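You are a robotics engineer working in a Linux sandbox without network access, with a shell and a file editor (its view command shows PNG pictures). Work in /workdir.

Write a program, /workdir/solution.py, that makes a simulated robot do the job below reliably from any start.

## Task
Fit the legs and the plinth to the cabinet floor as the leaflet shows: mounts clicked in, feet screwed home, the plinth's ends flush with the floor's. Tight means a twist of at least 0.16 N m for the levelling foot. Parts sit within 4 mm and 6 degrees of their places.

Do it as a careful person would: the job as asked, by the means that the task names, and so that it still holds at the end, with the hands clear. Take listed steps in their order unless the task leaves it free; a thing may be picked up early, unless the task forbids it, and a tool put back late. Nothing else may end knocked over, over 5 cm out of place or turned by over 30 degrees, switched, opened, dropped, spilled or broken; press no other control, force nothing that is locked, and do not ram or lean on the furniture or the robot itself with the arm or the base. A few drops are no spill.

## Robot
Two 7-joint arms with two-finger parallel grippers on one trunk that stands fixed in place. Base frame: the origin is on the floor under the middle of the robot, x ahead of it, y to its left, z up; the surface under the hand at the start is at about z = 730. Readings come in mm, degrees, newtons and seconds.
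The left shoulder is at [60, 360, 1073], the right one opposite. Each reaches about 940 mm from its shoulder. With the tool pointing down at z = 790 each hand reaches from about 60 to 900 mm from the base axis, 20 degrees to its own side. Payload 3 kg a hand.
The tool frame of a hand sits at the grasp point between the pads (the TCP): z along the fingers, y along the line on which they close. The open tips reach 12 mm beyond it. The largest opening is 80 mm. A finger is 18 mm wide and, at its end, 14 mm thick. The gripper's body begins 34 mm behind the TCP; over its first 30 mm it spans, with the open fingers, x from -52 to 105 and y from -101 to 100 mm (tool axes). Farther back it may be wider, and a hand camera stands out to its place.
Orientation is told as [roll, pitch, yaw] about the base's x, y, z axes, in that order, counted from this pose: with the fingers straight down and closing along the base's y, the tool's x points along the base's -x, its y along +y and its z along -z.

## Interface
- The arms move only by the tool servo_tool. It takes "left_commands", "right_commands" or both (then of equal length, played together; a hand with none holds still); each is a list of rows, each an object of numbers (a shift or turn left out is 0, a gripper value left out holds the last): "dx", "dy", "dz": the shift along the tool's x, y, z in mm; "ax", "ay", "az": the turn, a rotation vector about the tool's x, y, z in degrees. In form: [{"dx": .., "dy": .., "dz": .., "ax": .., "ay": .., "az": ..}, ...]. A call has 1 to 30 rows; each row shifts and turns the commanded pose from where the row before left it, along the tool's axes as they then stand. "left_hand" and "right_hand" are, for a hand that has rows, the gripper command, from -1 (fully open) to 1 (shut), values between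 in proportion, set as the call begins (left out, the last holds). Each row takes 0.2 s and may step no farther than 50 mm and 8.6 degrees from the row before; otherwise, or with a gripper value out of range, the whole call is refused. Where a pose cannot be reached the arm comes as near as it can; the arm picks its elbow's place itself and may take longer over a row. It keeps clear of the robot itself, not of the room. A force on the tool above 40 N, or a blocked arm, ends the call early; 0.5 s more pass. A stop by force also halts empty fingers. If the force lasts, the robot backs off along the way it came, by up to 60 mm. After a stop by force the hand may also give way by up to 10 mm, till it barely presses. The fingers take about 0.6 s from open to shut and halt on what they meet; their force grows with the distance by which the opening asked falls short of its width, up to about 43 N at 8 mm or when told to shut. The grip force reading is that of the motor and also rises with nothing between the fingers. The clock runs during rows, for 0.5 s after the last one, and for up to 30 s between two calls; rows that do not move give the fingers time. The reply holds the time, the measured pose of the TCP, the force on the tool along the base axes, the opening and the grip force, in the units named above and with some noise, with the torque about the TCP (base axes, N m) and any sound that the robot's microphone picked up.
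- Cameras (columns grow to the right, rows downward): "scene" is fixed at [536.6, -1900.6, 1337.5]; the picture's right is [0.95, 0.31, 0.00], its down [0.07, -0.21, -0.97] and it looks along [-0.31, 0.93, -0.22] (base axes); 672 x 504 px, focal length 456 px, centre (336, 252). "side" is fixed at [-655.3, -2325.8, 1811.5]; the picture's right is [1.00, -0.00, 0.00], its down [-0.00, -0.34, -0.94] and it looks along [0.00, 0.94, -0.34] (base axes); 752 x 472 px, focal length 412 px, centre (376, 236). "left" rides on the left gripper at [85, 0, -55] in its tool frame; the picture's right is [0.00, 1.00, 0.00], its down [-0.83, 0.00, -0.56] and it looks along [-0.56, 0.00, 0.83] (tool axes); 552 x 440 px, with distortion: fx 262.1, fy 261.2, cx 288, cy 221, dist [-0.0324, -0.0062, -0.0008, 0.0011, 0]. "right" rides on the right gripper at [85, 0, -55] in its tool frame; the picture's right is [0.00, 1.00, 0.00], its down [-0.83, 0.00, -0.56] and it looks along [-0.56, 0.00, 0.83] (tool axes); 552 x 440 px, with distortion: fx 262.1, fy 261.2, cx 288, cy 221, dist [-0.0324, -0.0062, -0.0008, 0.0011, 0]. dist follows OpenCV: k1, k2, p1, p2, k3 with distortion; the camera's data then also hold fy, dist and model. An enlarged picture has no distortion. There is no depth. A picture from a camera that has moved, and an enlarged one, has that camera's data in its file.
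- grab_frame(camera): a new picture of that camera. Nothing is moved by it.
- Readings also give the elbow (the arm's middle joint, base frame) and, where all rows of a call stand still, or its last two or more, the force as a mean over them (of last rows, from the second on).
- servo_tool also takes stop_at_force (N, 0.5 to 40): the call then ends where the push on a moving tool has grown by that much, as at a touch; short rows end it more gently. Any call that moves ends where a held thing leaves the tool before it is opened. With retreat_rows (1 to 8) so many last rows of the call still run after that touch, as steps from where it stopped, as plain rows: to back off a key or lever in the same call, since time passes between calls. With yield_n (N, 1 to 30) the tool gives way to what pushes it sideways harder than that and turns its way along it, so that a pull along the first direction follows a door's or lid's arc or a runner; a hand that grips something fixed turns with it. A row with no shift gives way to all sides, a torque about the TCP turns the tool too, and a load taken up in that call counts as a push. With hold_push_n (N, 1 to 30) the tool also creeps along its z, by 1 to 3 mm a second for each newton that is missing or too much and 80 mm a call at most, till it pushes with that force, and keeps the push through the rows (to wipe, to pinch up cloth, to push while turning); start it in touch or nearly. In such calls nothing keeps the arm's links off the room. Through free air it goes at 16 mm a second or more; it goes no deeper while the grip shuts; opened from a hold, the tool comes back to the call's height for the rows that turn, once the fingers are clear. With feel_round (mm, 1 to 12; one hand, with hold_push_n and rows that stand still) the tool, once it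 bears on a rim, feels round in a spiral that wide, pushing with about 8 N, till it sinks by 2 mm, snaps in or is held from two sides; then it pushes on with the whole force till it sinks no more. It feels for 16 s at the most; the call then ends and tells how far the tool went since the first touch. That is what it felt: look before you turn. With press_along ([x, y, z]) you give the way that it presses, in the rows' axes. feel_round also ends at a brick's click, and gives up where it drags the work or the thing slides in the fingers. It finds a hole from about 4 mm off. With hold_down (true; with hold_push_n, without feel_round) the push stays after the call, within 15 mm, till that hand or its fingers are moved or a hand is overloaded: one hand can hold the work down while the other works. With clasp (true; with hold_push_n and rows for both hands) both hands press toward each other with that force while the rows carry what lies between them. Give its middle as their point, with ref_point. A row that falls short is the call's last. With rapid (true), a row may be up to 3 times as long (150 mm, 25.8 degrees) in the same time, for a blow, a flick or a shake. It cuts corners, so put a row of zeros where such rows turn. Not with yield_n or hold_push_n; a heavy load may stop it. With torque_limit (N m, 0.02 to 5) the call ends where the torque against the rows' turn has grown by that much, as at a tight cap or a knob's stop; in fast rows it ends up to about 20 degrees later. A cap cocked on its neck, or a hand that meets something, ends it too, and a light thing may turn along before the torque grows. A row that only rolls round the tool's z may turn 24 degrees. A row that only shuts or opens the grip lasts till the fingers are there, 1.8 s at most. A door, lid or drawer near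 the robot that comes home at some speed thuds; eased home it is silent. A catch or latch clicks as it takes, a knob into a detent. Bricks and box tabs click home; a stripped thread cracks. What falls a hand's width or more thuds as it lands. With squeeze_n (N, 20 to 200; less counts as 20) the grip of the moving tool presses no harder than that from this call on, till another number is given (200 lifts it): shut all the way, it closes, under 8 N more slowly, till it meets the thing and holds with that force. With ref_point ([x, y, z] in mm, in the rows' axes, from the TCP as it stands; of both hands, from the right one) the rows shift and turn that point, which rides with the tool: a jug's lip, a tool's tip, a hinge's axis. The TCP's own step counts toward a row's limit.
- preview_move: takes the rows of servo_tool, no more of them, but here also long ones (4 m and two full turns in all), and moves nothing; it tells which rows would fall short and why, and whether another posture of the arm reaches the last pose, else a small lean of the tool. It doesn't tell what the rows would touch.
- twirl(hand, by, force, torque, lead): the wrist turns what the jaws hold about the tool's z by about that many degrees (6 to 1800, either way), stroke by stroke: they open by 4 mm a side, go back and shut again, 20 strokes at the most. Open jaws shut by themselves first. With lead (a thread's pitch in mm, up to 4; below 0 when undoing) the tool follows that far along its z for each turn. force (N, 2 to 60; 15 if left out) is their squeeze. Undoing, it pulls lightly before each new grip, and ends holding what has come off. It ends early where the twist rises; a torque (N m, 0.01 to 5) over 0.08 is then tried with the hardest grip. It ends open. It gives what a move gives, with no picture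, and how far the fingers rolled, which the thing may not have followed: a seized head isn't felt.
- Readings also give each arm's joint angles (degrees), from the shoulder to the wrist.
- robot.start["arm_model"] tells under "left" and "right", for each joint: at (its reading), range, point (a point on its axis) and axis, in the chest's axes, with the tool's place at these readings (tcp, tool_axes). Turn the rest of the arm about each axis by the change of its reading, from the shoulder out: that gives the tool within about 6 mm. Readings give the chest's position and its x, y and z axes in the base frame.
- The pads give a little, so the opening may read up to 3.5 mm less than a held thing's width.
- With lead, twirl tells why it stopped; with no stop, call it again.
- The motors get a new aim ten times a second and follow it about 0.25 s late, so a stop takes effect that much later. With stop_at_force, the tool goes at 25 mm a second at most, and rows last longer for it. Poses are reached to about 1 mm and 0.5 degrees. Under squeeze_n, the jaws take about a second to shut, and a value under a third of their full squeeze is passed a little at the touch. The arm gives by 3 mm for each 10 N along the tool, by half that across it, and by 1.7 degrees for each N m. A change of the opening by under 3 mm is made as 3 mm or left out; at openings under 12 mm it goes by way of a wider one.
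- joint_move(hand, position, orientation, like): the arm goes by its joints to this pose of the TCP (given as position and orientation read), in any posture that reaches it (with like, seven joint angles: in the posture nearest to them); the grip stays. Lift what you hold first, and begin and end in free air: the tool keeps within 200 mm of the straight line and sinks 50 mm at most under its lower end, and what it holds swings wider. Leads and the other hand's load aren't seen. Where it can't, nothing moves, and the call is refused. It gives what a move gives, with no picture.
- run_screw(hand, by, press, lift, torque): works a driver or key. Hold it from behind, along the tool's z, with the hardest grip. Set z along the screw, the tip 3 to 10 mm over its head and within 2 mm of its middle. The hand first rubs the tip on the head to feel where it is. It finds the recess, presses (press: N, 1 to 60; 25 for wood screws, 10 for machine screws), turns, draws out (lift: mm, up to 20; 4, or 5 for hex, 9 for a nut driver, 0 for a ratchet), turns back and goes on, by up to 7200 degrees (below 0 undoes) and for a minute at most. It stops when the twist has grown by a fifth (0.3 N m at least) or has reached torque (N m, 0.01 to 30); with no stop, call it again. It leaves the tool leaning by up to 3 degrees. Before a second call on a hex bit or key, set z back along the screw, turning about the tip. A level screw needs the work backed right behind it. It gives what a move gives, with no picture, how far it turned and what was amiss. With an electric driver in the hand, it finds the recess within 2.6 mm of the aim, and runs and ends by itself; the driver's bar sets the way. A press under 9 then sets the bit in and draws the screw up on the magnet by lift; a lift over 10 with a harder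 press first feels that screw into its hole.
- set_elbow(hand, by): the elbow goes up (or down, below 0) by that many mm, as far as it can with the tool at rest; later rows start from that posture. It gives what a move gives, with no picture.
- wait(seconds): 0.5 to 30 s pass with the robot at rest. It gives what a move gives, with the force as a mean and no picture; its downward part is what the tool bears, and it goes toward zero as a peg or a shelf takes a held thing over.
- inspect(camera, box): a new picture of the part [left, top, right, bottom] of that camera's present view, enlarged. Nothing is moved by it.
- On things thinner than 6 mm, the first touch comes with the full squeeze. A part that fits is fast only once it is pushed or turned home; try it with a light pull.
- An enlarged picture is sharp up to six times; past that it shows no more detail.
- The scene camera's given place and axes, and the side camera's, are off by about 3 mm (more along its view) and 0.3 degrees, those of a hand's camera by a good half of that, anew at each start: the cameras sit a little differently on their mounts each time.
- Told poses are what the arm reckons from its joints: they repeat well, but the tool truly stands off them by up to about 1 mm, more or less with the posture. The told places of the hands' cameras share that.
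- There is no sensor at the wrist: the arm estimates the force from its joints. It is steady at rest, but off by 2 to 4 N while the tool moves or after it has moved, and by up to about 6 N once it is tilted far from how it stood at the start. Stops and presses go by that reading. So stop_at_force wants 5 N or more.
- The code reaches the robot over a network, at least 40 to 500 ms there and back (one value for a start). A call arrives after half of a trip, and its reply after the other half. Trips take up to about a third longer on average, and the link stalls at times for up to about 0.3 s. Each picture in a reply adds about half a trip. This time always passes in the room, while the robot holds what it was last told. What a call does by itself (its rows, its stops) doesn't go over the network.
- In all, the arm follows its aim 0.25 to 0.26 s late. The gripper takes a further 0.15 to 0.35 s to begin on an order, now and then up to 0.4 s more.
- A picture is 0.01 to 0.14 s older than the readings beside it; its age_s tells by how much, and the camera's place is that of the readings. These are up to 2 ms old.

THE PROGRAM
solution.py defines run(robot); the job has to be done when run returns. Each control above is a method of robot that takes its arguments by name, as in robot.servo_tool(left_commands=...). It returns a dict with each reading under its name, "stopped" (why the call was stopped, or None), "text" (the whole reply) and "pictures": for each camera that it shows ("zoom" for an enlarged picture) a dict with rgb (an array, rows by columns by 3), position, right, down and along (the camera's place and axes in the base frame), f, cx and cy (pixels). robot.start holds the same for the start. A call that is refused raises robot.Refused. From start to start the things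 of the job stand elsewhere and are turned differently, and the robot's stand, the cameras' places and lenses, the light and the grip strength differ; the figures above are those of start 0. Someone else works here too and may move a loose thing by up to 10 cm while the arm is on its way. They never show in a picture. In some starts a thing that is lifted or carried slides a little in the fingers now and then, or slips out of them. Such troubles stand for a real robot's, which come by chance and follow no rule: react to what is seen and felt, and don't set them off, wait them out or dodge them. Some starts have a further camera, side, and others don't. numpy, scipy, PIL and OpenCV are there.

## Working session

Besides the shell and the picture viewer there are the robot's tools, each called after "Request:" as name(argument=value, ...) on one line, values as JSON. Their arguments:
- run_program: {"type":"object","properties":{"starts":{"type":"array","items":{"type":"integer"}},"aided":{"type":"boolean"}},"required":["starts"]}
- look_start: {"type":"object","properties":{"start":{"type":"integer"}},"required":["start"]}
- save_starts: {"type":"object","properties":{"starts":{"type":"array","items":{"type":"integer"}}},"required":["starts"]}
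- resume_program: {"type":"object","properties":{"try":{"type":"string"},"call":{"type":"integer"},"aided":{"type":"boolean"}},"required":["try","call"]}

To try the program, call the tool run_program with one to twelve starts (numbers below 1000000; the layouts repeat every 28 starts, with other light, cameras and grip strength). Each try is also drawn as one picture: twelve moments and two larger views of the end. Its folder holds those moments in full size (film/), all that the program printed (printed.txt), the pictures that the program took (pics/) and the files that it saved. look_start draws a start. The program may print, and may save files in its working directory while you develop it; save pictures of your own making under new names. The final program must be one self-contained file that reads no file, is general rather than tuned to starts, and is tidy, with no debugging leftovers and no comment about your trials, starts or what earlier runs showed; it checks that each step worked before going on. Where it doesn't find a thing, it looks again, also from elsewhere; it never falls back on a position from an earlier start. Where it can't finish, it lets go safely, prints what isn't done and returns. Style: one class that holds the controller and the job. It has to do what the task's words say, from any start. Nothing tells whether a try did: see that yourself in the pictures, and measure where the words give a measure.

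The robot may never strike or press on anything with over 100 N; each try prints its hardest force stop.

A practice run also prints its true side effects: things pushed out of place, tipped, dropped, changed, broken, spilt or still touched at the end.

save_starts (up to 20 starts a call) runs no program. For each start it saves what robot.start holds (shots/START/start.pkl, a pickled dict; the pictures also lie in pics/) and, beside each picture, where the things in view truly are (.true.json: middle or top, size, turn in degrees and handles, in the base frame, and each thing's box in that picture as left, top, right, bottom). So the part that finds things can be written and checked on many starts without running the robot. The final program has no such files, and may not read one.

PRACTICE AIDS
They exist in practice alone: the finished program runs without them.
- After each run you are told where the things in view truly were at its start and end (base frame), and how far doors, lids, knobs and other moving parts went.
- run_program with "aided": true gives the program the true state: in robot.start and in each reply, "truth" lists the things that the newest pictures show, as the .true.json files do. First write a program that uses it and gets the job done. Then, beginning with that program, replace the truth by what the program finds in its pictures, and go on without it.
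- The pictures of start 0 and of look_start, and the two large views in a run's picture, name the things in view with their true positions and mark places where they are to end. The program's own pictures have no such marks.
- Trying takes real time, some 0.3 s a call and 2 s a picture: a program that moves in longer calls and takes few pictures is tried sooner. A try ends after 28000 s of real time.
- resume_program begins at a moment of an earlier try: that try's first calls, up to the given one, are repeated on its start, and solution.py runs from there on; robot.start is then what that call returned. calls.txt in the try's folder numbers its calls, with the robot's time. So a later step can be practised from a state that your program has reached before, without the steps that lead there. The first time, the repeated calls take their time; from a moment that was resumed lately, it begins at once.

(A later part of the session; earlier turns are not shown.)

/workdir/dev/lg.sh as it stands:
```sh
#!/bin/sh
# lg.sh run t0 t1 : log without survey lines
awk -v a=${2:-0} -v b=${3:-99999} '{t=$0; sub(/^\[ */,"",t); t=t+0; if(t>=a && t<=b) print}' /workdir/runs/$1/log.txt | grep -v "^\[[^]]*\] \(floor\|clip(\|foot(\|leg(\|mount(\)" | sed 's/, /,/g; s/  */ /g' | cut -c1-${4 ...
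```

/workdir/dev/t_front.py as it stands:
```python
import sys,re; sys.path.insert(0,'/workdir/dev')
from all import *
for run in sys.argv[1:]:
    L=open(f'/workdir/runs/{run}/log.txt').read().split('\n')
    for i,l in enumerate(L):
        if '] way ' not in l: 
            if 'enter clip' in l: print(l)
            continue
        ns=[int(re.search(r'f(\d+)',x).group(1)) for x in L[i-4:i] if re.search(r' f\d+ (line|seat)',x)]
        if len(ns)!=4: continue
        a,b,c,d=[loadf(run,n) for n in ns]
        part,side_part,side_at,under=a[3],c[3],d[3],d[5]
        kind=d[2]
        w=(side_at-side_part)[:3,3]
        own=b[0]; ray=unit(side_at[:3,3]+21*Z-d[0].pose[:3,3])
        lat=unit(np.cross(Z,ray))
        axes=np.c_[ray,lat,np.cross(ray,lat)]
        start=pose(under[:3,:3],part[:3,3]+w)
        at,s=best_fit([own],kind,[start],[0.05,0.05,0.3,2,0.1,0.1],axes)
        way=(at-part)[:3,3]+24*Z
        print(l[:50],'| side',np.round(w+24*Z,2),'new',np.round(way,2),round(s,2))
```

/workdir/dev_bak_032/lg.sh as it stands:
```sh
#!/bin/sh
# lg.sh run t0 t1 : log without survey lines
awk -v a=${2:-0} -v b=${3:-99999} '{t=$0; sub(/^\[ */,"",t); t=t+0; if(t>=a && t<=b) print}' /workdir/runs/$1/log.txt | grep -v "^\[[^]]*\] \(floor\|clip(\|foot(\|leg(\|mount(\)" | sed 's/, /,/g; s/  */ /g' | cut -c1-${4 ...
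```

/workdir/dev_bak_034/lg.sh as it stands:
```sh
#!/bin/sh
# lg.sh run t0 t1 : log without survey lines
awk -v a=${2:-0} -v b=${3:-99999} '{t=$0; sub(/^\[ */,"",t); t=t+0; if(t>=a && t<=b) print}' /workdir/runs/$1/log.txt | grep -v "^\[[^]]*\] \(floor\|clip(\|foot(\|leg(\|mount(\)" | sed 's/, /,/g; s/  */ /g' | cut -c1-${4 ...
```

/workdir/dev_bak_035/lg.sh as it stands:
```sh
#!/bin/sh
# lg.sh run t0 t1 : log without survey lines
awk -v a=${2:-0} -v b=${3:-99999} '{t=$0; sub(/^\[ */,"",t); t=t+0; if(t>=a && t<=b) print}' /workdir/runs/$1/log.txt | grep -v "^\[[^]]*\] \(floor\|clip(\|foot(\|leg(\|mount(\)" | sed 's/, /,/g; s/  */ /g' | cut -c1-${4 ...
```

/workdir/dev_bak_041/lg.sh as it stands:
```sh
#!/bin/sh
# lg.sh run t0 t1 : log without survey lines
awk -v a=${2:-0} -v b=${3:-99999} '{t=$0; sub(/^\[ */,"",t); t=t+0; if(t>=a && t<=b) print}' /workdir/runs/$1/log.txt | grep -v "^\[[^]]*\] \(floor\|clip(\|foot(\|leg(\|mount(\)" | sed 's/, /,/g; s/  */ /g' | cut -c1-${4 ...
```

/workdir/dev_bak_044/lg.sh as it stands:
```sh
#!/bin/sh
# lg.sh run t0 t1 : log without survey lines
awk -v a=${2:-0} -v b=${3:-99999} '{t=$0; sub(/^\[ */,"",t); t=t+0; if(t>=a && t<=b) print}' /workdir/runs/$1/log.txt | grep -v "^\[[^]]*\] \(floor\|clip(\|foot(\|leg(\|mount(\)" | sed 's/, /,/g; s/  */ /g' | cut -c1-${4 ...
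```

```bash
cd /workdir && sed -i "s/loadf(run,n)/loadf(f'\/workdir\/runs\/{run}\/f{n:03d}.pkl')/" dev/t_front.py && python3 dev/t_front.py 044_start12 | head -50 | cut -c1-140;  python3 dev/t_front.py 044_start11 044_start27 044_start24 044_start8 | cut -c1-140
```

```text
[  620s] way [1.3, -0.26, -3.84]  lean 0.1 | side [ 1.31  3.31 -4.48] new [ 0.93 -0.53 -3.5 ] 0.63
[  626s] way [0.18, -0.3, -1.63]  lean 0.1 | side [ 0.19  2.73 -2.17] new [-0.01 -0.69 -1.39] 0.5
[  630s] way [0.05, -0.03, -1.35]  lean 0.1 | side [ 0.05  2.71 -1.84] new [-0.21  0.13 -1.17] 0.52
[  635s] way [-0.12, 0.15, -0.19]  lean 0.1 | side [-0.11  3.28 -0.75] new [-0.38  0.14  0.02] 0.63
[  644s] enter clip [-0.79, -0.36, -0.65] (rim 21) [-4.2 11.9 33.7]
[  701s] way [-1.01, -0.02, -4.19] NO FRONT lean 0 | side [-1.01 -2.94 -4.71] new [-0.92  1.17 -3.89] 0.38
[  710s] way [-0.19, -0.01, -0.97] NO FRONT lean 0 | side [-0.19 -3.61 -1.61] new [-0.15  1.24 -0.69] 0.44
[  725s] way [-0.09, -0.0, -1.81] NO FRONT lean 0. | side [-0.09 -3.63 -2.46] new [-0.05  1.13 -1.56] 0.39
[  731s] way [-0.26, -0.01, -0.46] NO FRONT lean 0 | side [-0.26 -3.44 -1.07] new [-0.18  0.98 -0.2 ] 0.4
[  739s] enter clip [0.74, -0.19, 20.71] (rim 21) [-1.7 -1.3 33.3]
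[  752s] way [0.22, 0.01, -4.17] NO FRONT lean 0.4 | side [ 0.22 -2.34 -4.58] new [ 0.31  1.94 -3.73] 0.38
[  773s] way [0.44, 0.01, -2.02] NO FRONT lean 0.1 | side [ 0.44 -2.19 -2.41] new [ 0.53  2.03 -1.57] 0.45
[  783s] way [-0.03, -0.0, -1.64] NO FRONT lean 0. | side [-0.03 -2.01 -1.99] new [ 0.11  1.88 -1.18] 0.47
[  789s] way [-0.25, -0.01, -0.44] NO FRONT lean 0 | side [-0.25 -2.26 -0.84] new [-0.15  1.8  -0.02] 0.46
[  797s] enter clip [0.26, 0.07, 20.85] (rim 21) [-0.6  1.2 32.2]
[  809s] way [-0.21, -0.01, -5.31] NO FRONT lean 0 | side [-0.21 -2.05 -5.67] new [-0.06  1.75 -4.87] 0.35
[  815s] way [-0.1, -0.0, -0.57] NO FRONT lean 0.3 | side [-0.1  -2.81 -1.06] new [-0.03  1.8  -0.16] 0.51
[  823s] enter clip [0.81, 0.2, 21.34] (rim 21) [-3.1 -2.6 31.6]
[  836s] way [-0.71, -0.01, -4.47] NO FRONT lean 0 | side [-0.71 -2.4  -4.9 ] new [-0.62  1.64 -4.08] 0.33
[  842s] way [-0.04, -0.0, -0.68] NO FRONT lean 0. | side [-0.04 -3.1  -1.22] new [ 0.04  1.55 -0.31] 0.47
[  847s] way [-0.17, -0.0, -0.34] NO FRONT lean 0. | side [-0.18 -3.15 -0.89] new [-0.09  1.36 -0.  ] 0.42
[  855s] enter clip [0.83, 0.58, 21.24] (rim 21) [-3.5 -2.5 34.1]
[  867s] way [-0.82, -0.02, -4.29] NO FRONT lean 0 | side [-0.83 -3.35 -4.88] new [-0.74  1.15 -3.99] 0.31
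[  884s] way [0.07, 0.0, -1.57] NO FRONT lean 0.1 | side [ 0.06 -3.19 -2.14] new [ 0.13  0.98 -1.33] 0.4
[  890s] way [-0.08, -0.0, -0.26] NO FRONT lean 0. | side [-0.09 -3.57 -0.89] new [-0.02  0.86 -0.03] 0.4
[  898s] enter clip [0.18, 0.02, 20.73] (rim 21) [-3.  -1.6 32.5]
[  910s] way [-0.1, -0.0, -4.79] NO FRONT lean 0.4 | side [-0.1  -2.5  -5.23] new [ 0.04  1.44 -4.41] 0.37
[  927s] way [0.25, 0.0, -0.94] NO FRONT lean 0.3 | side [ 0.25 -2.6  -1.4 ] new [ 0.31  1.7  -0.57] 0.41
[  933s] way [0.11, 0.0, -1.03] NO FRONT lean 0.3 | side [ 0.1  -3.42 -1.63] new [ 0.11  1.48 -0.73] 0.4
[  938s] way [-0.05, -0.0, -0.41] NO FRONT lean 0. | side [-0.05 -3.15 -0.97] new [ 0.01  1.37 -0.09] 0.4
[  946s] enter clip [0.66, 0.1, 21.09] (rim 21) [-3.6 -3.2 33.3]
[  959s] way [-0.45, -0.01, -3.9] NO FRONT lean 0. | side [-0.45 -2.43 -4.32] new [-0.38  1.78 -3.5 ] 0.34
[  963s] way [0.02, 0.0, -0.59] NO FRONT lean 0.2 | side [ 0.02 -2.14 -0.96] new [ 0.08  2.18 -0.12] 0.5
[  971s] enter clip [0.13, -0.64, 20.86] (rim 21) [-3.9 -2.  32.6]
[  984s] way [0.56, 0.01, -4.33] NO FRONT lean 0.4 | side [ 0.56 -1.62 -4.62] new [ 0.67  2.13 -3.85] 0.36
[  998s] way [0.06, 0.0, -1.09] NO FRONT lean 0.0 | side [ 0.06 -2.21 -1.48] new [ 0.11  2.1  -0.65] 0.5
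[ 1004s] way [-0.1, -0.0, -0.42] NO FRONT lean 0.2 | side [-0.1  -2.41 -0.85] new [-0.05  1.9  -0.01] 0.52
[ 1012s] enter clip [0.67, 0.28, 21.05] (rim 21) [-4.1 -0.9 33.1]
[ 1024s] way [-0.57, -0.01, -4.06] NO FRONT lean 0 | side [-0.57 -2.26 -4.45] new [-0.51  1.82 -3.65] 0.35
[ 1030s] way [-0.05, -0.0, -0.49] NO FRONT lean 0. | side [-0.04 -2.38 -0.91] new [ 0.06  1.61 -0.09] 0.4
[ 1038s] enter clip [0.22, 0.28, 21.45] (rim 21) [-0.4 -1.3 32.3]
[ 1050s] way [-0.26, -0.01, -5.18] NO FRONT lean 0 | side [-0.26 -2.4  -5.6 ] new [-0.21  2.14 -4.72] 0.3
[ 1065s] way [-0.13, -0.0, -1.12] NO FRONT lean 0. | side [-0.13 -2.84 -1.62] new [-0.08  1.93 -0.7 ] 0.38
[ 1070s] way [-0.26, -0.01, -0.44] NO FRONT lean 0 | side [-0.26 -2.47 -0.87] new [-0.21  1.75 -0.05] 0.45
[ 1078s] enter clip [0.56, 0.5, 20.82] (rim 21) [-6.3 -1.6 34.1]
[ 1176s] way [-0.09, -0.0, -0.74] NO FRONT lean 1. | side [-0.09 -2.28 -1.14] new [-0.09  2.5  -0.26] 0.53
[ 1186s] way [-0.2, -0.0, -1.36] NO FRONT lean 0.2 | side [-0.2  -2.32 -1.76] new [-0.13  2.24 -0.88] 0.48
[ 1196s] way [0.47, 0.01, -1.68] NO FRONT lean 0.1 | side [ 0.47 -2.3  -2.09] new [ 0.58  1.93 -1.23] 0.41
[ 1200s] way [-0.24, -0.0, -1.32] NO FRONT lean 0. | side [-0.24 -1.95 -1.66] new [-0.17  2.18 -0.86] 0.5
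[ 1218s] way [0.06, 0.0, -1.52] NO FRONT lean 0.1 | side [ 0.06 -2.05 -1.88] new [ 0.12  2.32 -1.03] 0.49
[  330s] way [1.17, -0.23, -3.51]  lean 0.1 | side [ 1.18  4.11 -4.29] new [ 1.   -0.21 -3.36] 0.77
[  335s] way [-0.26, 0.36, -1.55]  lean 0.1 | side [-0.25  4.2  -2.23] new [-0.43  0.14 -1.36] 0.66
[  351s] way [-0.18, 0.09, -1.38]  lean 0.1 | side [-0.17  4.16 -2.11] new [-0.35 -0.09 -1.21] 0.7
[  356s] way [-0.04, 0.26, -0.16]  lean 0.1 | side [-0.02  4.54 -0.93] new [-0.12 -0.01 -0.02] 0.65
[  363s] enter clip [0.2, -0.08, -0.43] (rim 21) [-6.9  6.3 33.2]
[  410s] way [1.27, -0.71, -3.72]  lean 0.5 | side [ 1.27  2.61 -4.3 ] new [ 1.01 -1.06 -3.45] 0.67
[  414s] way [0.38, 0.19, -1.44]  lean 0.2 | side [ 0.38  3.13 -1.96] new [ 0.14 -0.13 -1.21] 0.66
[  417s] way [0.14, 0.13, -1.77]  lean 0.2 | side [ 0.15  3.17 -2.32] new [-0.1  -0.18 -1.53] 0.66
[  422s] way [0.08, 0.45, -0.06]  lean 0.2 | side [ 0.08  3.73 -0.65] new [-0.17  0.17  0.18] 0.74
[  432s] way [0.2, 0.3, -5.88]  lean 0.1 | side [ 0.21  2.97 -6.36] new [-0.15  0.06 -5.6 ] 0.78
[  435s] way [-0.04, 0.5, -1.66]  lean 0.1 | side [-0.02  3.79 -2.25] new [-0.27  0.2  -1.44] 0.71
[  440s] way [0.19, 0.09, -1.31]  lean 0.1 | side [ 0.21  3.09 -1.85] new [-0.05 -0.22 -1.08] 0.68
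[  450s] way [0.48, -0.26, -1.26]  lean 0.0 | side [ 0.49  3.24 -1.88] new [ 0.28 -0.58 -1.05] 0.69
[  456s] way [0.21, 0.35, -0.98]  lean 0.1 | side [ 0.23  3.43 -1.53] new [-0.03  0.02 -0.73] 0.69
[  460s] way [0.18, 0.01, -1.43]  lean 0.1 | side [ 0.19  3.07 -1.98] new [-0.03 -0.3  -1.22] 0.66
[  464s] way [0.07, 0.21, 0.13]  lean 0.1 | side [ 0.09  4.11 -0.57] new [-0.08 -0.1   0.29] 0.74
[  472s] enter clip [-0.88, -0.29, 0.13] (rim 21) [-6.2  3.  34.4]
[ 1217s] way [-3.65, 0.28, -4.91]  lean 0.3 | side [ -3.81  -3.14 -72.05] new [ -3.81   0.32 -70.89] 0.79
[  983s] way [0.83, -0.0, -3.47]  lean 0.4 | side [ 0.83 -2.79 -3.96] new [ 0.98  0.01 -3.64] 0.55
[  998s] way [-0.1, 0.42, -1.82]  lean 0.2 | side [-0.1  -3.15 -2.44] new [-0.6 -0.  -1.5] 0.64
[ 1029s] way [-0.8, 0.28, -0.81]  lean 1.8 | side [-0.81 -4.01 -1.56] new [-1.18 -0.05 -0.56] 0.56
[ 1033s] way [0.01, 0.27, -1.47]  lean 0.0 | side [ 0.   -3.   -2.05] new [ 0.2  -0.13 -1.72] 0.46
[ 1042s] way [-0.06, 0.11, -1.36]  lean 0.0 | side [-0.07 -3.72 -2.03] new [-0.52 -0.3  -1.05] 0.65
[ 1047s] way [0.09, 0.06, -0.18]  lean 0.1 | side [ 0.08 -3.69 -0.84] new [-0.35 -0.46  0.12] 0.61
[ 1056s] enter clip [-0.01, 0.01, -0.17] (rim 21) [-11.4  -4.5  32.2]
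[ 1112s] way [0.49, 0.0, -2.94]  lean 4.1 | side [ 0.5   5.01 -3.83] new [ 0.28  0.02 -2.73] 0.77
[ 1118s] way [0.08, -0.18, -1.4]  lean 0.2 | side [ 0.09  4.06 -2.16] new [-0.18 -0.35 -1.13] 0.75
[ 1123s] way [-0.01, 0.21, -2.06]  lean 0.1 | side [-0.    4.08 -2.75] new [-0.34 -0.03 -1.71] 0.74
[ 1148s] way [0.2, -0.14, -1.02]  lean 0.2 | side [ 0.21  3.94 -1.75] new [-0.11 -0.19 -0.72] 0.74
[ 1153s] way [0.17, 0.09, -0.15]  lean 0.2 | side [ 0.19  3.94 -0.84] new [-0.14 -0.1   0.19] 0.73
[ 1161s] enter clip [-0.05, -0.07, -0.37] (rim 21) [-1.6  0.2 33.4]
[  563s] way [0.67, -0.08, -3.94]  lean 0.2 | side [ 0.68  2.91 -4.47] new [ 0.27 -0.41 -3.56] 0.73
[  570s] way [0.39, -0.05, -1.9]  lean 0.1 | side [ 0.4   3.44 -2.52] new [ 0.21 -0.33 -1.72] 0.72
[  574s] way [0.14, -0.03, -1.41]  lean 0.2 | side [ 0.14  3.07 -1.96] new [-0.26 -0.25 -1.05] 0.79
[  580s] way [0.02, 0.2, -0.12]  lean 0.2 | side [ 0.01  4.15 -0.83] new [-0.18 -0.07  0.06] 0.74
[  588s] enter clip [-0.11, 0.04, -0.53] (rim 21) [-6.7  3.  33.2]
[  772s] way [-0.81, 0.0, -3.28] NO FRONT lean 0.4 | side [-0.82  3.88 -3.98] new [-0.72 11.69 -5.16] 0.55
[  776s] way [0.2, 0.0, -1.26] NO FRONT lean 0.2 | side [ 0.21  4.28 -2.03] new [ 0.35 11.82 -3.13] 0.55
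[  783s] way [0.04, 0.0, -1.38] NO FRONT lean 0.2 | side [ 0.05  4.39 -2.16] new [ 0.18 12.03 -3.29] 0.54
[  788s] way [0.05, 0.0, 0.01] NO FRONT lean 0.1 | side [ 0.06  4.24 -0.75] new [ 0.2  12.08 -1.9 ] 0.53
[  796s] enter clip [-0.65, 0.41, -0.17] (rim 21) [-7.1  1.6 33.7]
[  917s] way [1.82, 0.33, -3.68]  lean 0.6 | side [ 1.82  3.66 -4.28] new [ 1.5   0.35 -3.46] 0.67
[  928s] way [0.07, -0.18, -1.44]  lean 0.1 | side [ 0.06  3.48 -2.09] new [-0.34 -0.55 -1.11] 0.72
[  941s] way [-0.04, -0.06, -1.95]  lean 0.0 | side [-0.04  3.64 -2.61] new [-0.41 -0.4  -1.65] 0.73
[  948s] way [0.1, 0.11, 0.03]  lean 0.2 | side [ 0.1   3.32 -0.55] new [-0.34 -0.28  0.4 ] 0.69
[  957s] enter clip [-0.29, -0.3, -0.6] (rim 21) [-4.1  3.9 33.5]
[ 1013s] way [-1.01, 0.02, -3.64] NO FRONT lean 0. | side [-1.01  3.85 -4.31] new [-0.84 -0.25 -3.49] 0.25
[ 1020s] way [0.1, -0.0, -1.99] NO FRONT lean 0.2 | side [ 0.11  4.24 -2.74] new [ 0.22 11.86 -3.9 ] 0.48
[ 1027s] way [0.28, -0.01, 0.01] NO FRONT lean 0.2 | side [ 0.28  4.29 -0.74] new [ 0.41 12.01 -1.92] 0.47
[ 1036s] enter clip [0.09, -0.6, -0.49] (rim 21) [-3.2  3.2 34.8]
```

```bash
cd /workdir && dev/lg.sh 044_start17 0 700 150 | grep -v "held\|seat \|hover\|pegs\|route" | head -70
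```

```text
[ 42s] pick mount [710.0,368.0,754.0] lean 0 left yaw -1 tilt 0 z 764.3 cost 0.5 real 144
[ 80s] f001 examine mount 0.89 d[2.4,-5.4,0.6] r[-0.1,0.4,-0.1]
[ 93s] servo_tool left [499.9,-9.2,976.8] F[-0.3,3.2,3.2] gap 79.9 thud 
[ 94s] DROP mount at [585. 140. 967.]
[ 94s] Setback: dropped.
[ 128s] pick mount [624.0,282.0,754.0] lean 0 left yaw -90 tilt 0 z 764.8 cost 0.5 real 208
[ 148s] f002 examine mount 0.92 d[-1.6,-4.8,-0.0] r[0.3,0.2,-1.3]
[ 177s] enter mount [0.38,-0.48,1.06] (rim 10.6) [-1.3 1.3 3.4]
[ 179s] servo_tool left [545.4,-63.1,773.5] F[3.4,-1.0,16.0] gap 29.9 snap 
[ 182s] pressed [-0.19 -0.57 -0.54] [-1.9 2.9 26.7] snap
[ 188s] f006 fitted mount 0.87 d[-0.0,0.2,-0.6] r[0.5,0.2,0.1]
[ 188s] pick mount [650.0,498.0,747.0] lean 0 left yaw -91 tilt 0 z 757.9 cost 0.2 real 264
[ 195s] f007 examine mount 0.33 d[11.8,-15.4,1.3] r[0.1,0.1,0.6]
[ 195s] f008 examine-all mount 0.92 d[15.3,-18.1,-0.3] r[17.0,-16.9,-85.8] at [665.0,480.0,747.0] l22 true mount [16.0,-13.0,1.0] l19
[ 206s] Setback: the mount isn't between the fingers.
[ 246s] strays [('mount',1997,[697.0,451.0,746.0],22)]
[ 276s] f009 study mount 0.80 d[-3.6,1.8,3.0] r[-22.7,-13.8,-5.9] at [693.0,453.0,749.0] l25 true mount [2.0,-1.0,-2.0] l25
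[ 276s] f010 study mount 0.80 d[-3.6,1.8,3.0] r[-22.7,-13.8,-5.9] at [693.0,453.0,749.0] l25 true mount [2.0,-1.0,-2.0] l25
[ 276s] pick mount [440.0,-94.0,748.0] lean 27 left yaw -29 tilt 27 z 757.6 cost 0.8 real 374
[ 292s] f011 examine mount 0.93 d[1.4,-1.1,-2.2] r[-0.6,-1.4,3.3] at [441.0,-95.0,746.0] l26 true mount [-1.0,2.0,1.0] l25
[ 303s] servo_tool left [393.9,-195.0,992.1] F[-0.4,0.9,2.8] gap 79.9 thud 
[ 305s] servo_tool left [393.8,-194.9,992.1] F[-0.9,0.5,2.8] gap 79.9 thud,thud 
[ 305s] DROP mount at [ 428. -129. 964.]
[ 305s] Setback: dropped.
[ 338s] strays [('mount',67,[700.0,448.0,746.0],138),('mount',-56,[740.0,141.0,766.0],96)]
[ 365s] f012 study mount 0.37 d[9.1,-14.5,15.5] r[-155.0,-8.7,87.6] at [725.0,-288.0,769.0] l121 true foot [62.0,-67.0,-25.0] l0
[ 365s] f013 study mount 0.37 d[9.1,-14.5,15.5] r[-155.0,-8.7,87.6] at [725.0,-288.0,769.0] l121 true foot [62.0,-67.0,-25.0] l0
[ 385s] f014 study mount 0.39 d[2.8,-1.5,5.1] r[1.3,145.0,-4.8] at [723.0,262.0,754.0] l145 true board [-57.0,59.0,-15.0] l0
[ 385s] f015 study mount 0.39 d[2.8,-1.5,5.1] r[1.3,145.0,-4.8] at [723.0,262.0,754.0] l145 true board [-57.0,59.0,-15.0] l0
[ 407s] f016 study mount 0.34 d[0.2,-5.0,-1.3] r[119.9,109.5,-4.0] at [614.0,379.0,750.0] l162 true board [52.0,-58.0,-11.0] l0
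[ 407s] f017 study mount 0.34 d[0.2,-5.0,-1.3] r[119.9,109.5,-4.0] at [614.0,379.0,750.0] l162 true board [52.0,-58.0,-11.0] l0
[ 464s] f018 study mount 0.36 d[-2.6,0.4,-3.7] r[-3.2,3.7,178.8] at [720.0,379.0,745.0] l178 true mount [-25.0,73.0,2.0] l25
[ 464s] f019 study mount 0.36 d[-2.6,0.4,-3.7] r[-3.2,3.7,178.8] at [720.0,379.0,745.0] l178 true mount [-25.0,73.0,2.0] l25
[ 479s] f020 study mount 0.34 d[-8.4,7.9,3.7] r[132.6,-40.0,-87.3] at [601.0,276.0,754.0] l114 true board [65.0,45.0,-15.0] l0
[ 479s] f021 study mount 0.34 d[-8.4,7.9,3.7] r[132.6,-40.0,-87.3] at [601.0,276.0,754.0] l114 true board [65.0,45.0,-15.0] l0
[ 497s] f022 study mount 0.49 d[4.8,-8.0,8.3] r[121.7,-23.8,-110.3] at [755.0,128.0,756.0] l96 true older [-9.0,-71.0,-15.0] l0
[ 497s] f023 study mount 0.49 d[4.8,-8.0,8.3] r[121.7,-23.8,-110.3] at [755.0,128.0,756.0] l96 true older [-9.0,-71.0,-15.0] l0
[ 512s] f024 study mount 0.49 d[4.8,-8.0,8.3] r[121.7,-23.8,-110.3] at [755.0,128.0,756.0] l96 true board [-9.0,-71.0,22.0] l0
[ 512s] f025 study mount 0.49 d[4.8,-8.0,8.3] r[121.7,-23.8,-110.3] at [755.0,128.0,756.0] l96 true board [-9.0,-71.0,22.0] l0
[ 512s] pick mount [387.0,355.0,747.0] lean 0 left yaw -91 tilt 0 z 758.2 cost 1.7 real 658
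[ 527s] f026 examine mount 0.90 d[-1.6,0.3,-0.1] r[0.2,0.1,-1.1]
[ 558s] enter mount [0.57,-0.49,1.63] (rim 10.6) [0.7 1.1 3.1]
[ 560s] servo_tool left [545.2,161.0,772.4] F[0.6,-0.2,21.8] gap 29.9 snap 
[ 563s] pressed [-0.01 -0.23 -0.18] [-0.4 0.5 28.8] snap
[ 570s] f030 fitted mount 0.91 d[-0.1,0.9,-0.0] r[0.5,0.2,-0.2]
[ 570s] pick mount [693.0,453.0,749.0] lean 25 left yaw -7 tilt 10 z 762.0 cost 1.9 real 714
[ 576s] f031 examine mount 0.87 d[3.9,-2.6,-2.9] r[1.3,-1.3,2.2] at [697.0,450.0,746.0] l26 true mount [-2.0,2.0,1.0] l25
[ 590s] servo_tool left [507.9,47.9,978.9] F[-1.9,2.3,1.7] gap 79.9 thud 
[ 591s] DROP mount at [581. 209. 967.]
[ 591s] Setback: dropped.
[ 624s] strays [('mount',1826,[388.0,-16.0,746.0],121)]
[ 650s] f032 study mount 0.90 d[-0.7,0.9,3.3] r[-2.7,2.3,4.5] at [387.0,-15.0,749.0] l118 true mount [-0.0,-1.0,2.0] l118
[ 650s] f033 study mount 0.90 d[-0.7,0.9,3.3] r[-2.7,2.3,4.5] at [387.0,-15.0,749.0] l118 true mount [-0.0,-1.0,2.0] l118
[ 650s] strays []
[ 665s] f034 study mount 0.34 d[-26.6,-13.6,19.6] r[-83.9,80.7,58.2] at [640.0,-287.0,775.0] l108 true board [-29.0,62.0,-35.0] l0
[ 665s] f035 study mount 0.34 d[-26.6,-13.6,19.6] r[-83.9,80.7,58.2] at [640.0,-287.0,775.0] l108 true board [-29.0,62.0,-35.0] l0
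```

```bash
cd /workdir && dev/lg.sh 044_start17 700 1500 150 | grep -v "seat \|hover\|pegs\|route\|study mount 0.[234]" | head -40
```

```text
[ 767s] pick mount [387.0,-15.0,749.0] lean 118 right yaw 53 tilt 28 z 767.2 cost 18.9 real 944
[ 787s] f044 examine mount 0.90 d[-0.9,-1.4,1.7] r[-0.4,-0.9,0.1] at [386.0,-16.0,751.0] l118 true mount [1.0,0.0,-0.0] l118
[ 794s] Setback: the mount isn't between the fingers.
[ 846s] strays [('mount',2678,[389.0,-50.0,742.0],180)]
[ 871s] f045 study mount 0.85 d[-3.8,1.0,6.5] r[-1.1,-5.2,-91.2] at [385.0,-49.0,748.0] l175 true mount [2.0,33.0,3.0] l118
[ 871s] f046 study mount 0.85 d[-3.8,1.0,6.5] r[-1.1,-5.2,-91.2] at [385.0,-49.0,748.0] l175 true mount [2.0,33.0,3.0] l118
[ 871s] strays []
[ 970s] pick mount [385.0,-49.0,748.0] lean 175 right yaw 67 tilt 55 z 753.7 cost 9.5 real 1161
[ 984s] f055 examine mount 0.93 d[2.4,-2.0,-1.1] r[1.9,0.2,-0.7] at [387.0,-51.0,747.0] l177 true mount [-0.0,35.0,4.0] l118
[ 1000s] f056 held mount 0.90 d[-0.4,0.0,0.4] r[0.9,0.5,2.7]
[ 1008s] f057 examine mount 0.91 d[1.9,0.8,-2.5] r[0.7,4.9,0.2] at [398.0,-11.0,752.0] l116 true mount [1.0,0.0,-1.0] l118
[ 1008s] pick mount [398.0,-11.0,752.0] lean 116 right yaw 39 tilt 56 z 769.9 cost 9.8 real 1188
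[ 1015s] f058 examine mount 0.90 d[0.2,0.1,0.6] r[-0.7,1.1,0.2] at [398.0,-11.0,752.0] l118 true mount [1.0,-0.0,-1.0] l118
[ 1027s] servo_tool right [398.6,-6.5,950.3] F[1.5,0.5,0.9] gap 79.9 thud 
[ 1028s] DROP mount at [403. -7. 915.]
[ 1028s] Setback: dropped.
[ 1062s] strays [('mount',2697,[421.0,-29.0,742.0],180),('mount',-197,[533.0,-67.0,790.0],98),('mount',-50,[740.0,139.0,766.0],96),('mount',-51,[740.0
[ 1094s] f059 study mount 0.83 d[-3.8,0.9,6.4] r[0.0,-4.2,84.1] at [417.0,-28.0,748.0] l176 true mount [-18.0,17.0,3.0] l118
[ 1094s] f060 study mount 0.83 d[-3.8,0.9,6.4] r[0.0,-4.2,84.1] at [417.0,-28.0,748.0] l176 true mount [-18.0,17.0,3.0] l118
[ 1094s] strays [('mount',-50,[740.0,139.0,766.0],96),('mount',-51,[740.0,139.0,766.0],96)]
[ 1179s] pick mount [417.0,-28.0,748.0] lean 176 right yaw 19 tilt 19 z 756.4 cost 10.7 real 1398
[ 1194s] f067 examine mount 0.94 d[1.2,-2.4,-1.3] r[-2.7,2.8,0.5] at [418.0,-31.0,747.0] l180 true mount [-19.0,20.0,4.0] l118
[ 1208s] servo_tool right [394.3,-7.6,949.8] F[-0.5,-2.3,2.2] gap 79.9 thud 
[ 1209s] DROP mount at [401. -14. 950.]
[ 1209s] Setback: dropped.
[ 1245s] strays []
[ 1322s] f070 study mount 0.59 d[-2.7,31.2,30.0] r[-51.2,47.2,74.3] at [577.0,-144.0,777.0] l116 true mount [-31.0,82.0,-14.0] l0
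[ 1322s] f071 study mount 0.59 d[-2.7,31.2,30.0] r[-51.2,47.2,74.3] at [577.0,-144.0,777.0] l116 true mount [-31.0,82.0,-14.0] l0
[ 1343s] f072 study mount 0.59 d[-2.7,31.2,30.0] r[-51.2,47.2,74.3] at [577.0,-144.0,777.0] l116 true mount [-31.0,82.0,-14.0] l0
[ 1343s] f073 study mount 0.59 d[-2.7,31.2,30.0] r[-51.2,47.2,74.3] at [577.0,-144.0,777.0] l116 true mount [-31.0,82.0,-14.0] l0
[ 1343s] pick mount [438.0,150.0,749.0] lean 27 right yaw 74 tilt 20 z 758.4 cost 2.8 real 1573
[ 1357s] f074 examine mount 0.88 d[-0.3,1.1,-0.7] r[1.1,-1.0,0.1] at [437.0,151.0,748.0] l26 true mount [1.0,1.0,-1.0] l25
[ 1375s] f076 held mount 0.86 d[-0.9,-0.1,1.3] r[0.1,-0.7,0.2]
[ 1383s] enter mount [0.94,-0.12,1.14] (rim 10.6) [-0.9 -0.1 2.4]
[ 1385s] servo_tool right [639.6,-61.9,772.8] F[2.5,1.4,16.6] gap 29.9 snap 
[ 1388s] pressed [ 0.53 -0.29 -0.36] [-3.6 -1.2 29.8] snap
[ 1394s] f078 fitted mount 0.87 d[1.2,0.1,-0.7] r[0.0,0.4,0.2]
[ 1394s] pick mount [577.0,-144.0,777.0] lean 116 right yaw 89 tilt 34 z 784.3 cost 9.4 real 1623
[ 1402s] f079 examine mount 0.33 d[-13.0,1.5,-5.4] r[0.6,-1.4,-4.3] at [564.0,-142.0,772.0] l117 true mount [-18.0,80.0,-9.0] l0
[ 1402s] f080 examine-all mount 0.38 d[-25.2,0.6,-9.5] r[-82.9,115.9,-96.7] at [552.0,-143.0,768.0] l27 true mount [-6.0,81.0,-5.0] l0
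```

```bash
cd /workdir && dev/lg.sh 044_start27 0 2500 150 | grep  "pick\|DROP\|Setback\|thud\|shove\|left the" | head -70
```

```text
[ 51s] pick mount [442.0,112.0,748.0] lean 0 right yaw 99 tilt 0 z 758.8 cost 0.2 real 160
[ 133s] pick mount [741.0,164.0,754.0] lean 0 left yaw -92 tilt 0 z 765.3 cost 0.5 real 220
[ 194s] pick mount [630.0,386.0,749.0] lean 0 left yaw -19 tilt 0 z 759.4 cost 0.2 real 282
[ 225s] servo_tool left [721.6,61.8,898.8] F[-1.0,1.0,1.6] gap 79.7 thud 
[ 227s] DROP mount at [721. 62. 951.]
[ 227s] Setback: dropped.
[ 302s] pick mount [720.0,63.0,772.0] lean 0 left yaw -1 tilt 0 z 782.3 cost 0.5 real 413
[ 345s] servo_tool left [719.7,61.6,951.0] F[-0.6,-0.3,2.1] gap 79.9 thud 
[ 346s] DROP mount at [624. -15. 962.]
[ 346s] Setback: dropped.
[ 440s] pick mount [767.0,398.0,748.0] lean 0 left yaw -47 tilt 0 z 759.0 cost 0.5 real 558
[ 505s] pick mount [749.0,-131.0,753.0] lean 95 right yaw -0 tilt 28 z 769.9 cost 9.8 real 613
[ 532s] servo_tool right [751.1,-130.6,816.3] F[-2.9,1.0,-3.4] gap 0.0 stopped in row 1 (right hand): the held thing left the tool; the commanded pose
[ 535s] DROP mount at [ 519. -103. 950.]
[ 535s] Setback: dropped.
[ 644s] pick mount [749.0,-146.0,755.0] lean 97 right yaw -1 tilt 22 z 771.3 cost 9.8 real 761
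[ 690s] pick mount [445.0,-104.0,745.0] lean 25 right yaw 62 tilt 25 z 754.4 cost 0.7 real 801
[ 720s] servo_tool right [722.2,61.1,948.8] F[-2.2,0.9,-1.1] gap 79.9 thud 
[ 721s] DROP mount at [651. 90. 959.]
[ 721s] Setback: dropped.
[ 790s] pick mount [675.0,147.0,766.0] lean 179 left yaw -155 tilt 46 z 773.3 cost 9.9 real 901
[ 822s] servo_tool left [375.9,148.4,950.7] F[2.0,-0.6,0.7] gap 79.9 thud 
[ 824s] DROP mount at [508. 147. 950.]
[ 824s] Setback: dropped.
[ 871s] pick mount [475.0,154.0,748.0] lean 0 right yaw 10 tilt 0 z 758.7 cost 0.3 real 985
[ 946s] pick clip [522.0,156.0,748.0] lean 0 right yaw 109 tilt 0 z 746.6 cost 2.6 real 1063
[ 1070s] pick clip [468.0,276.0,748.0] lean 0 left yaw -2 tilt 0 z 746.0 cost 2.7 real 1177
[ 1176s] pick leg [856.0,60.0,770.0] lean 0 left yaw -10 tilt 30 z 797.1 cost 2.6 real 1275
[ 1218s] pick leg [891.0,-75.0,769.0] lean 0 right yaw -167 tilt 30 z 796.2 cost 4.0 real 1307
[ 1250s] servo_tool right [564.8,-75.9,950.2] F[-0.9,0.8,-2.6] gap 0.0 thud stopped in row 20 (right hand): the held thing left the tool; the commande
[ 1250s] Setback: the hand met something: stopped in row 20 (right hand): the held thing left the tool; the commanded pose is now the measured one.
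[ 1320s] pick leg [331.0,-69.0,746.0] lean 89 right yaw 107 tilt 52 z 748.1 cost 3.4 real 1397
[ 1354s] servo_tool right [321.6,-37.5,949.4] F[-0.7,-0.4,-2.5] gap 14.6 thud,thud stopped in row 10 (right hand): the held thing left the tool; the c
[ 1354s] Setback: the hand met something: stopped in row 10 (right hand): the held thing left the tool; the commanded pose is now the measured one.
[ 1355s] servo_tool right [321.5,-37.1,949.7] F[-0.9,0.3,-2.6] gap 0.0 thud 
[ 1666s] pick leg [940.0,-322.0,770.0] lean 0 right yaw -0 tilt 30 z 796.8 cost 3.2 real 1742
[ 1712s] pick leg [447.0,60.0,769.0] lean 0 right yaw 24 tilt 0 z 796.0 cost 0.0 real 1780
[ 1768s] pick leg [856.0,-251.0,769.0] lean 0 right yaw 8 tilt 8 z 796.3 cost 1.0 real 1836
[ 1789s] servo_tool right [783.7,-82.8,949.2] F[-1.9,2.0,-2.7] gap 0.0 thud stopped in row 8 (right hand): the held thing left the tool; the commanded
[ 1789s] Setback: the hand met something: stopped in row 8 (right hand): the held thing left the tool; the commanded pose is now the measured one.
[ 2034s] pick leg [351.0,-163.0,769.0] lean 0 right yaw 29 tilt 15 z 796.0 cost 1.4 real 2111
[ 2106s] pick leg [885.0,-179.0,743.0] lean 90 right yaw 168 tilt 23 z 748.3 cost 7.4 real 2183
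[ 2147s] pick leg [348.0,-159.0,745.0] lean 90 right yaw 18 tilt 0 z 745.3 cost 5.9 real 2220
[ 2184s] pick leg [353.0,-158.0,769.0] lean 0 right yaw 40 tilt 15 z 796.0 cost 1.1 real 2254
[ 2236s] Setback: no leg was seen.
```

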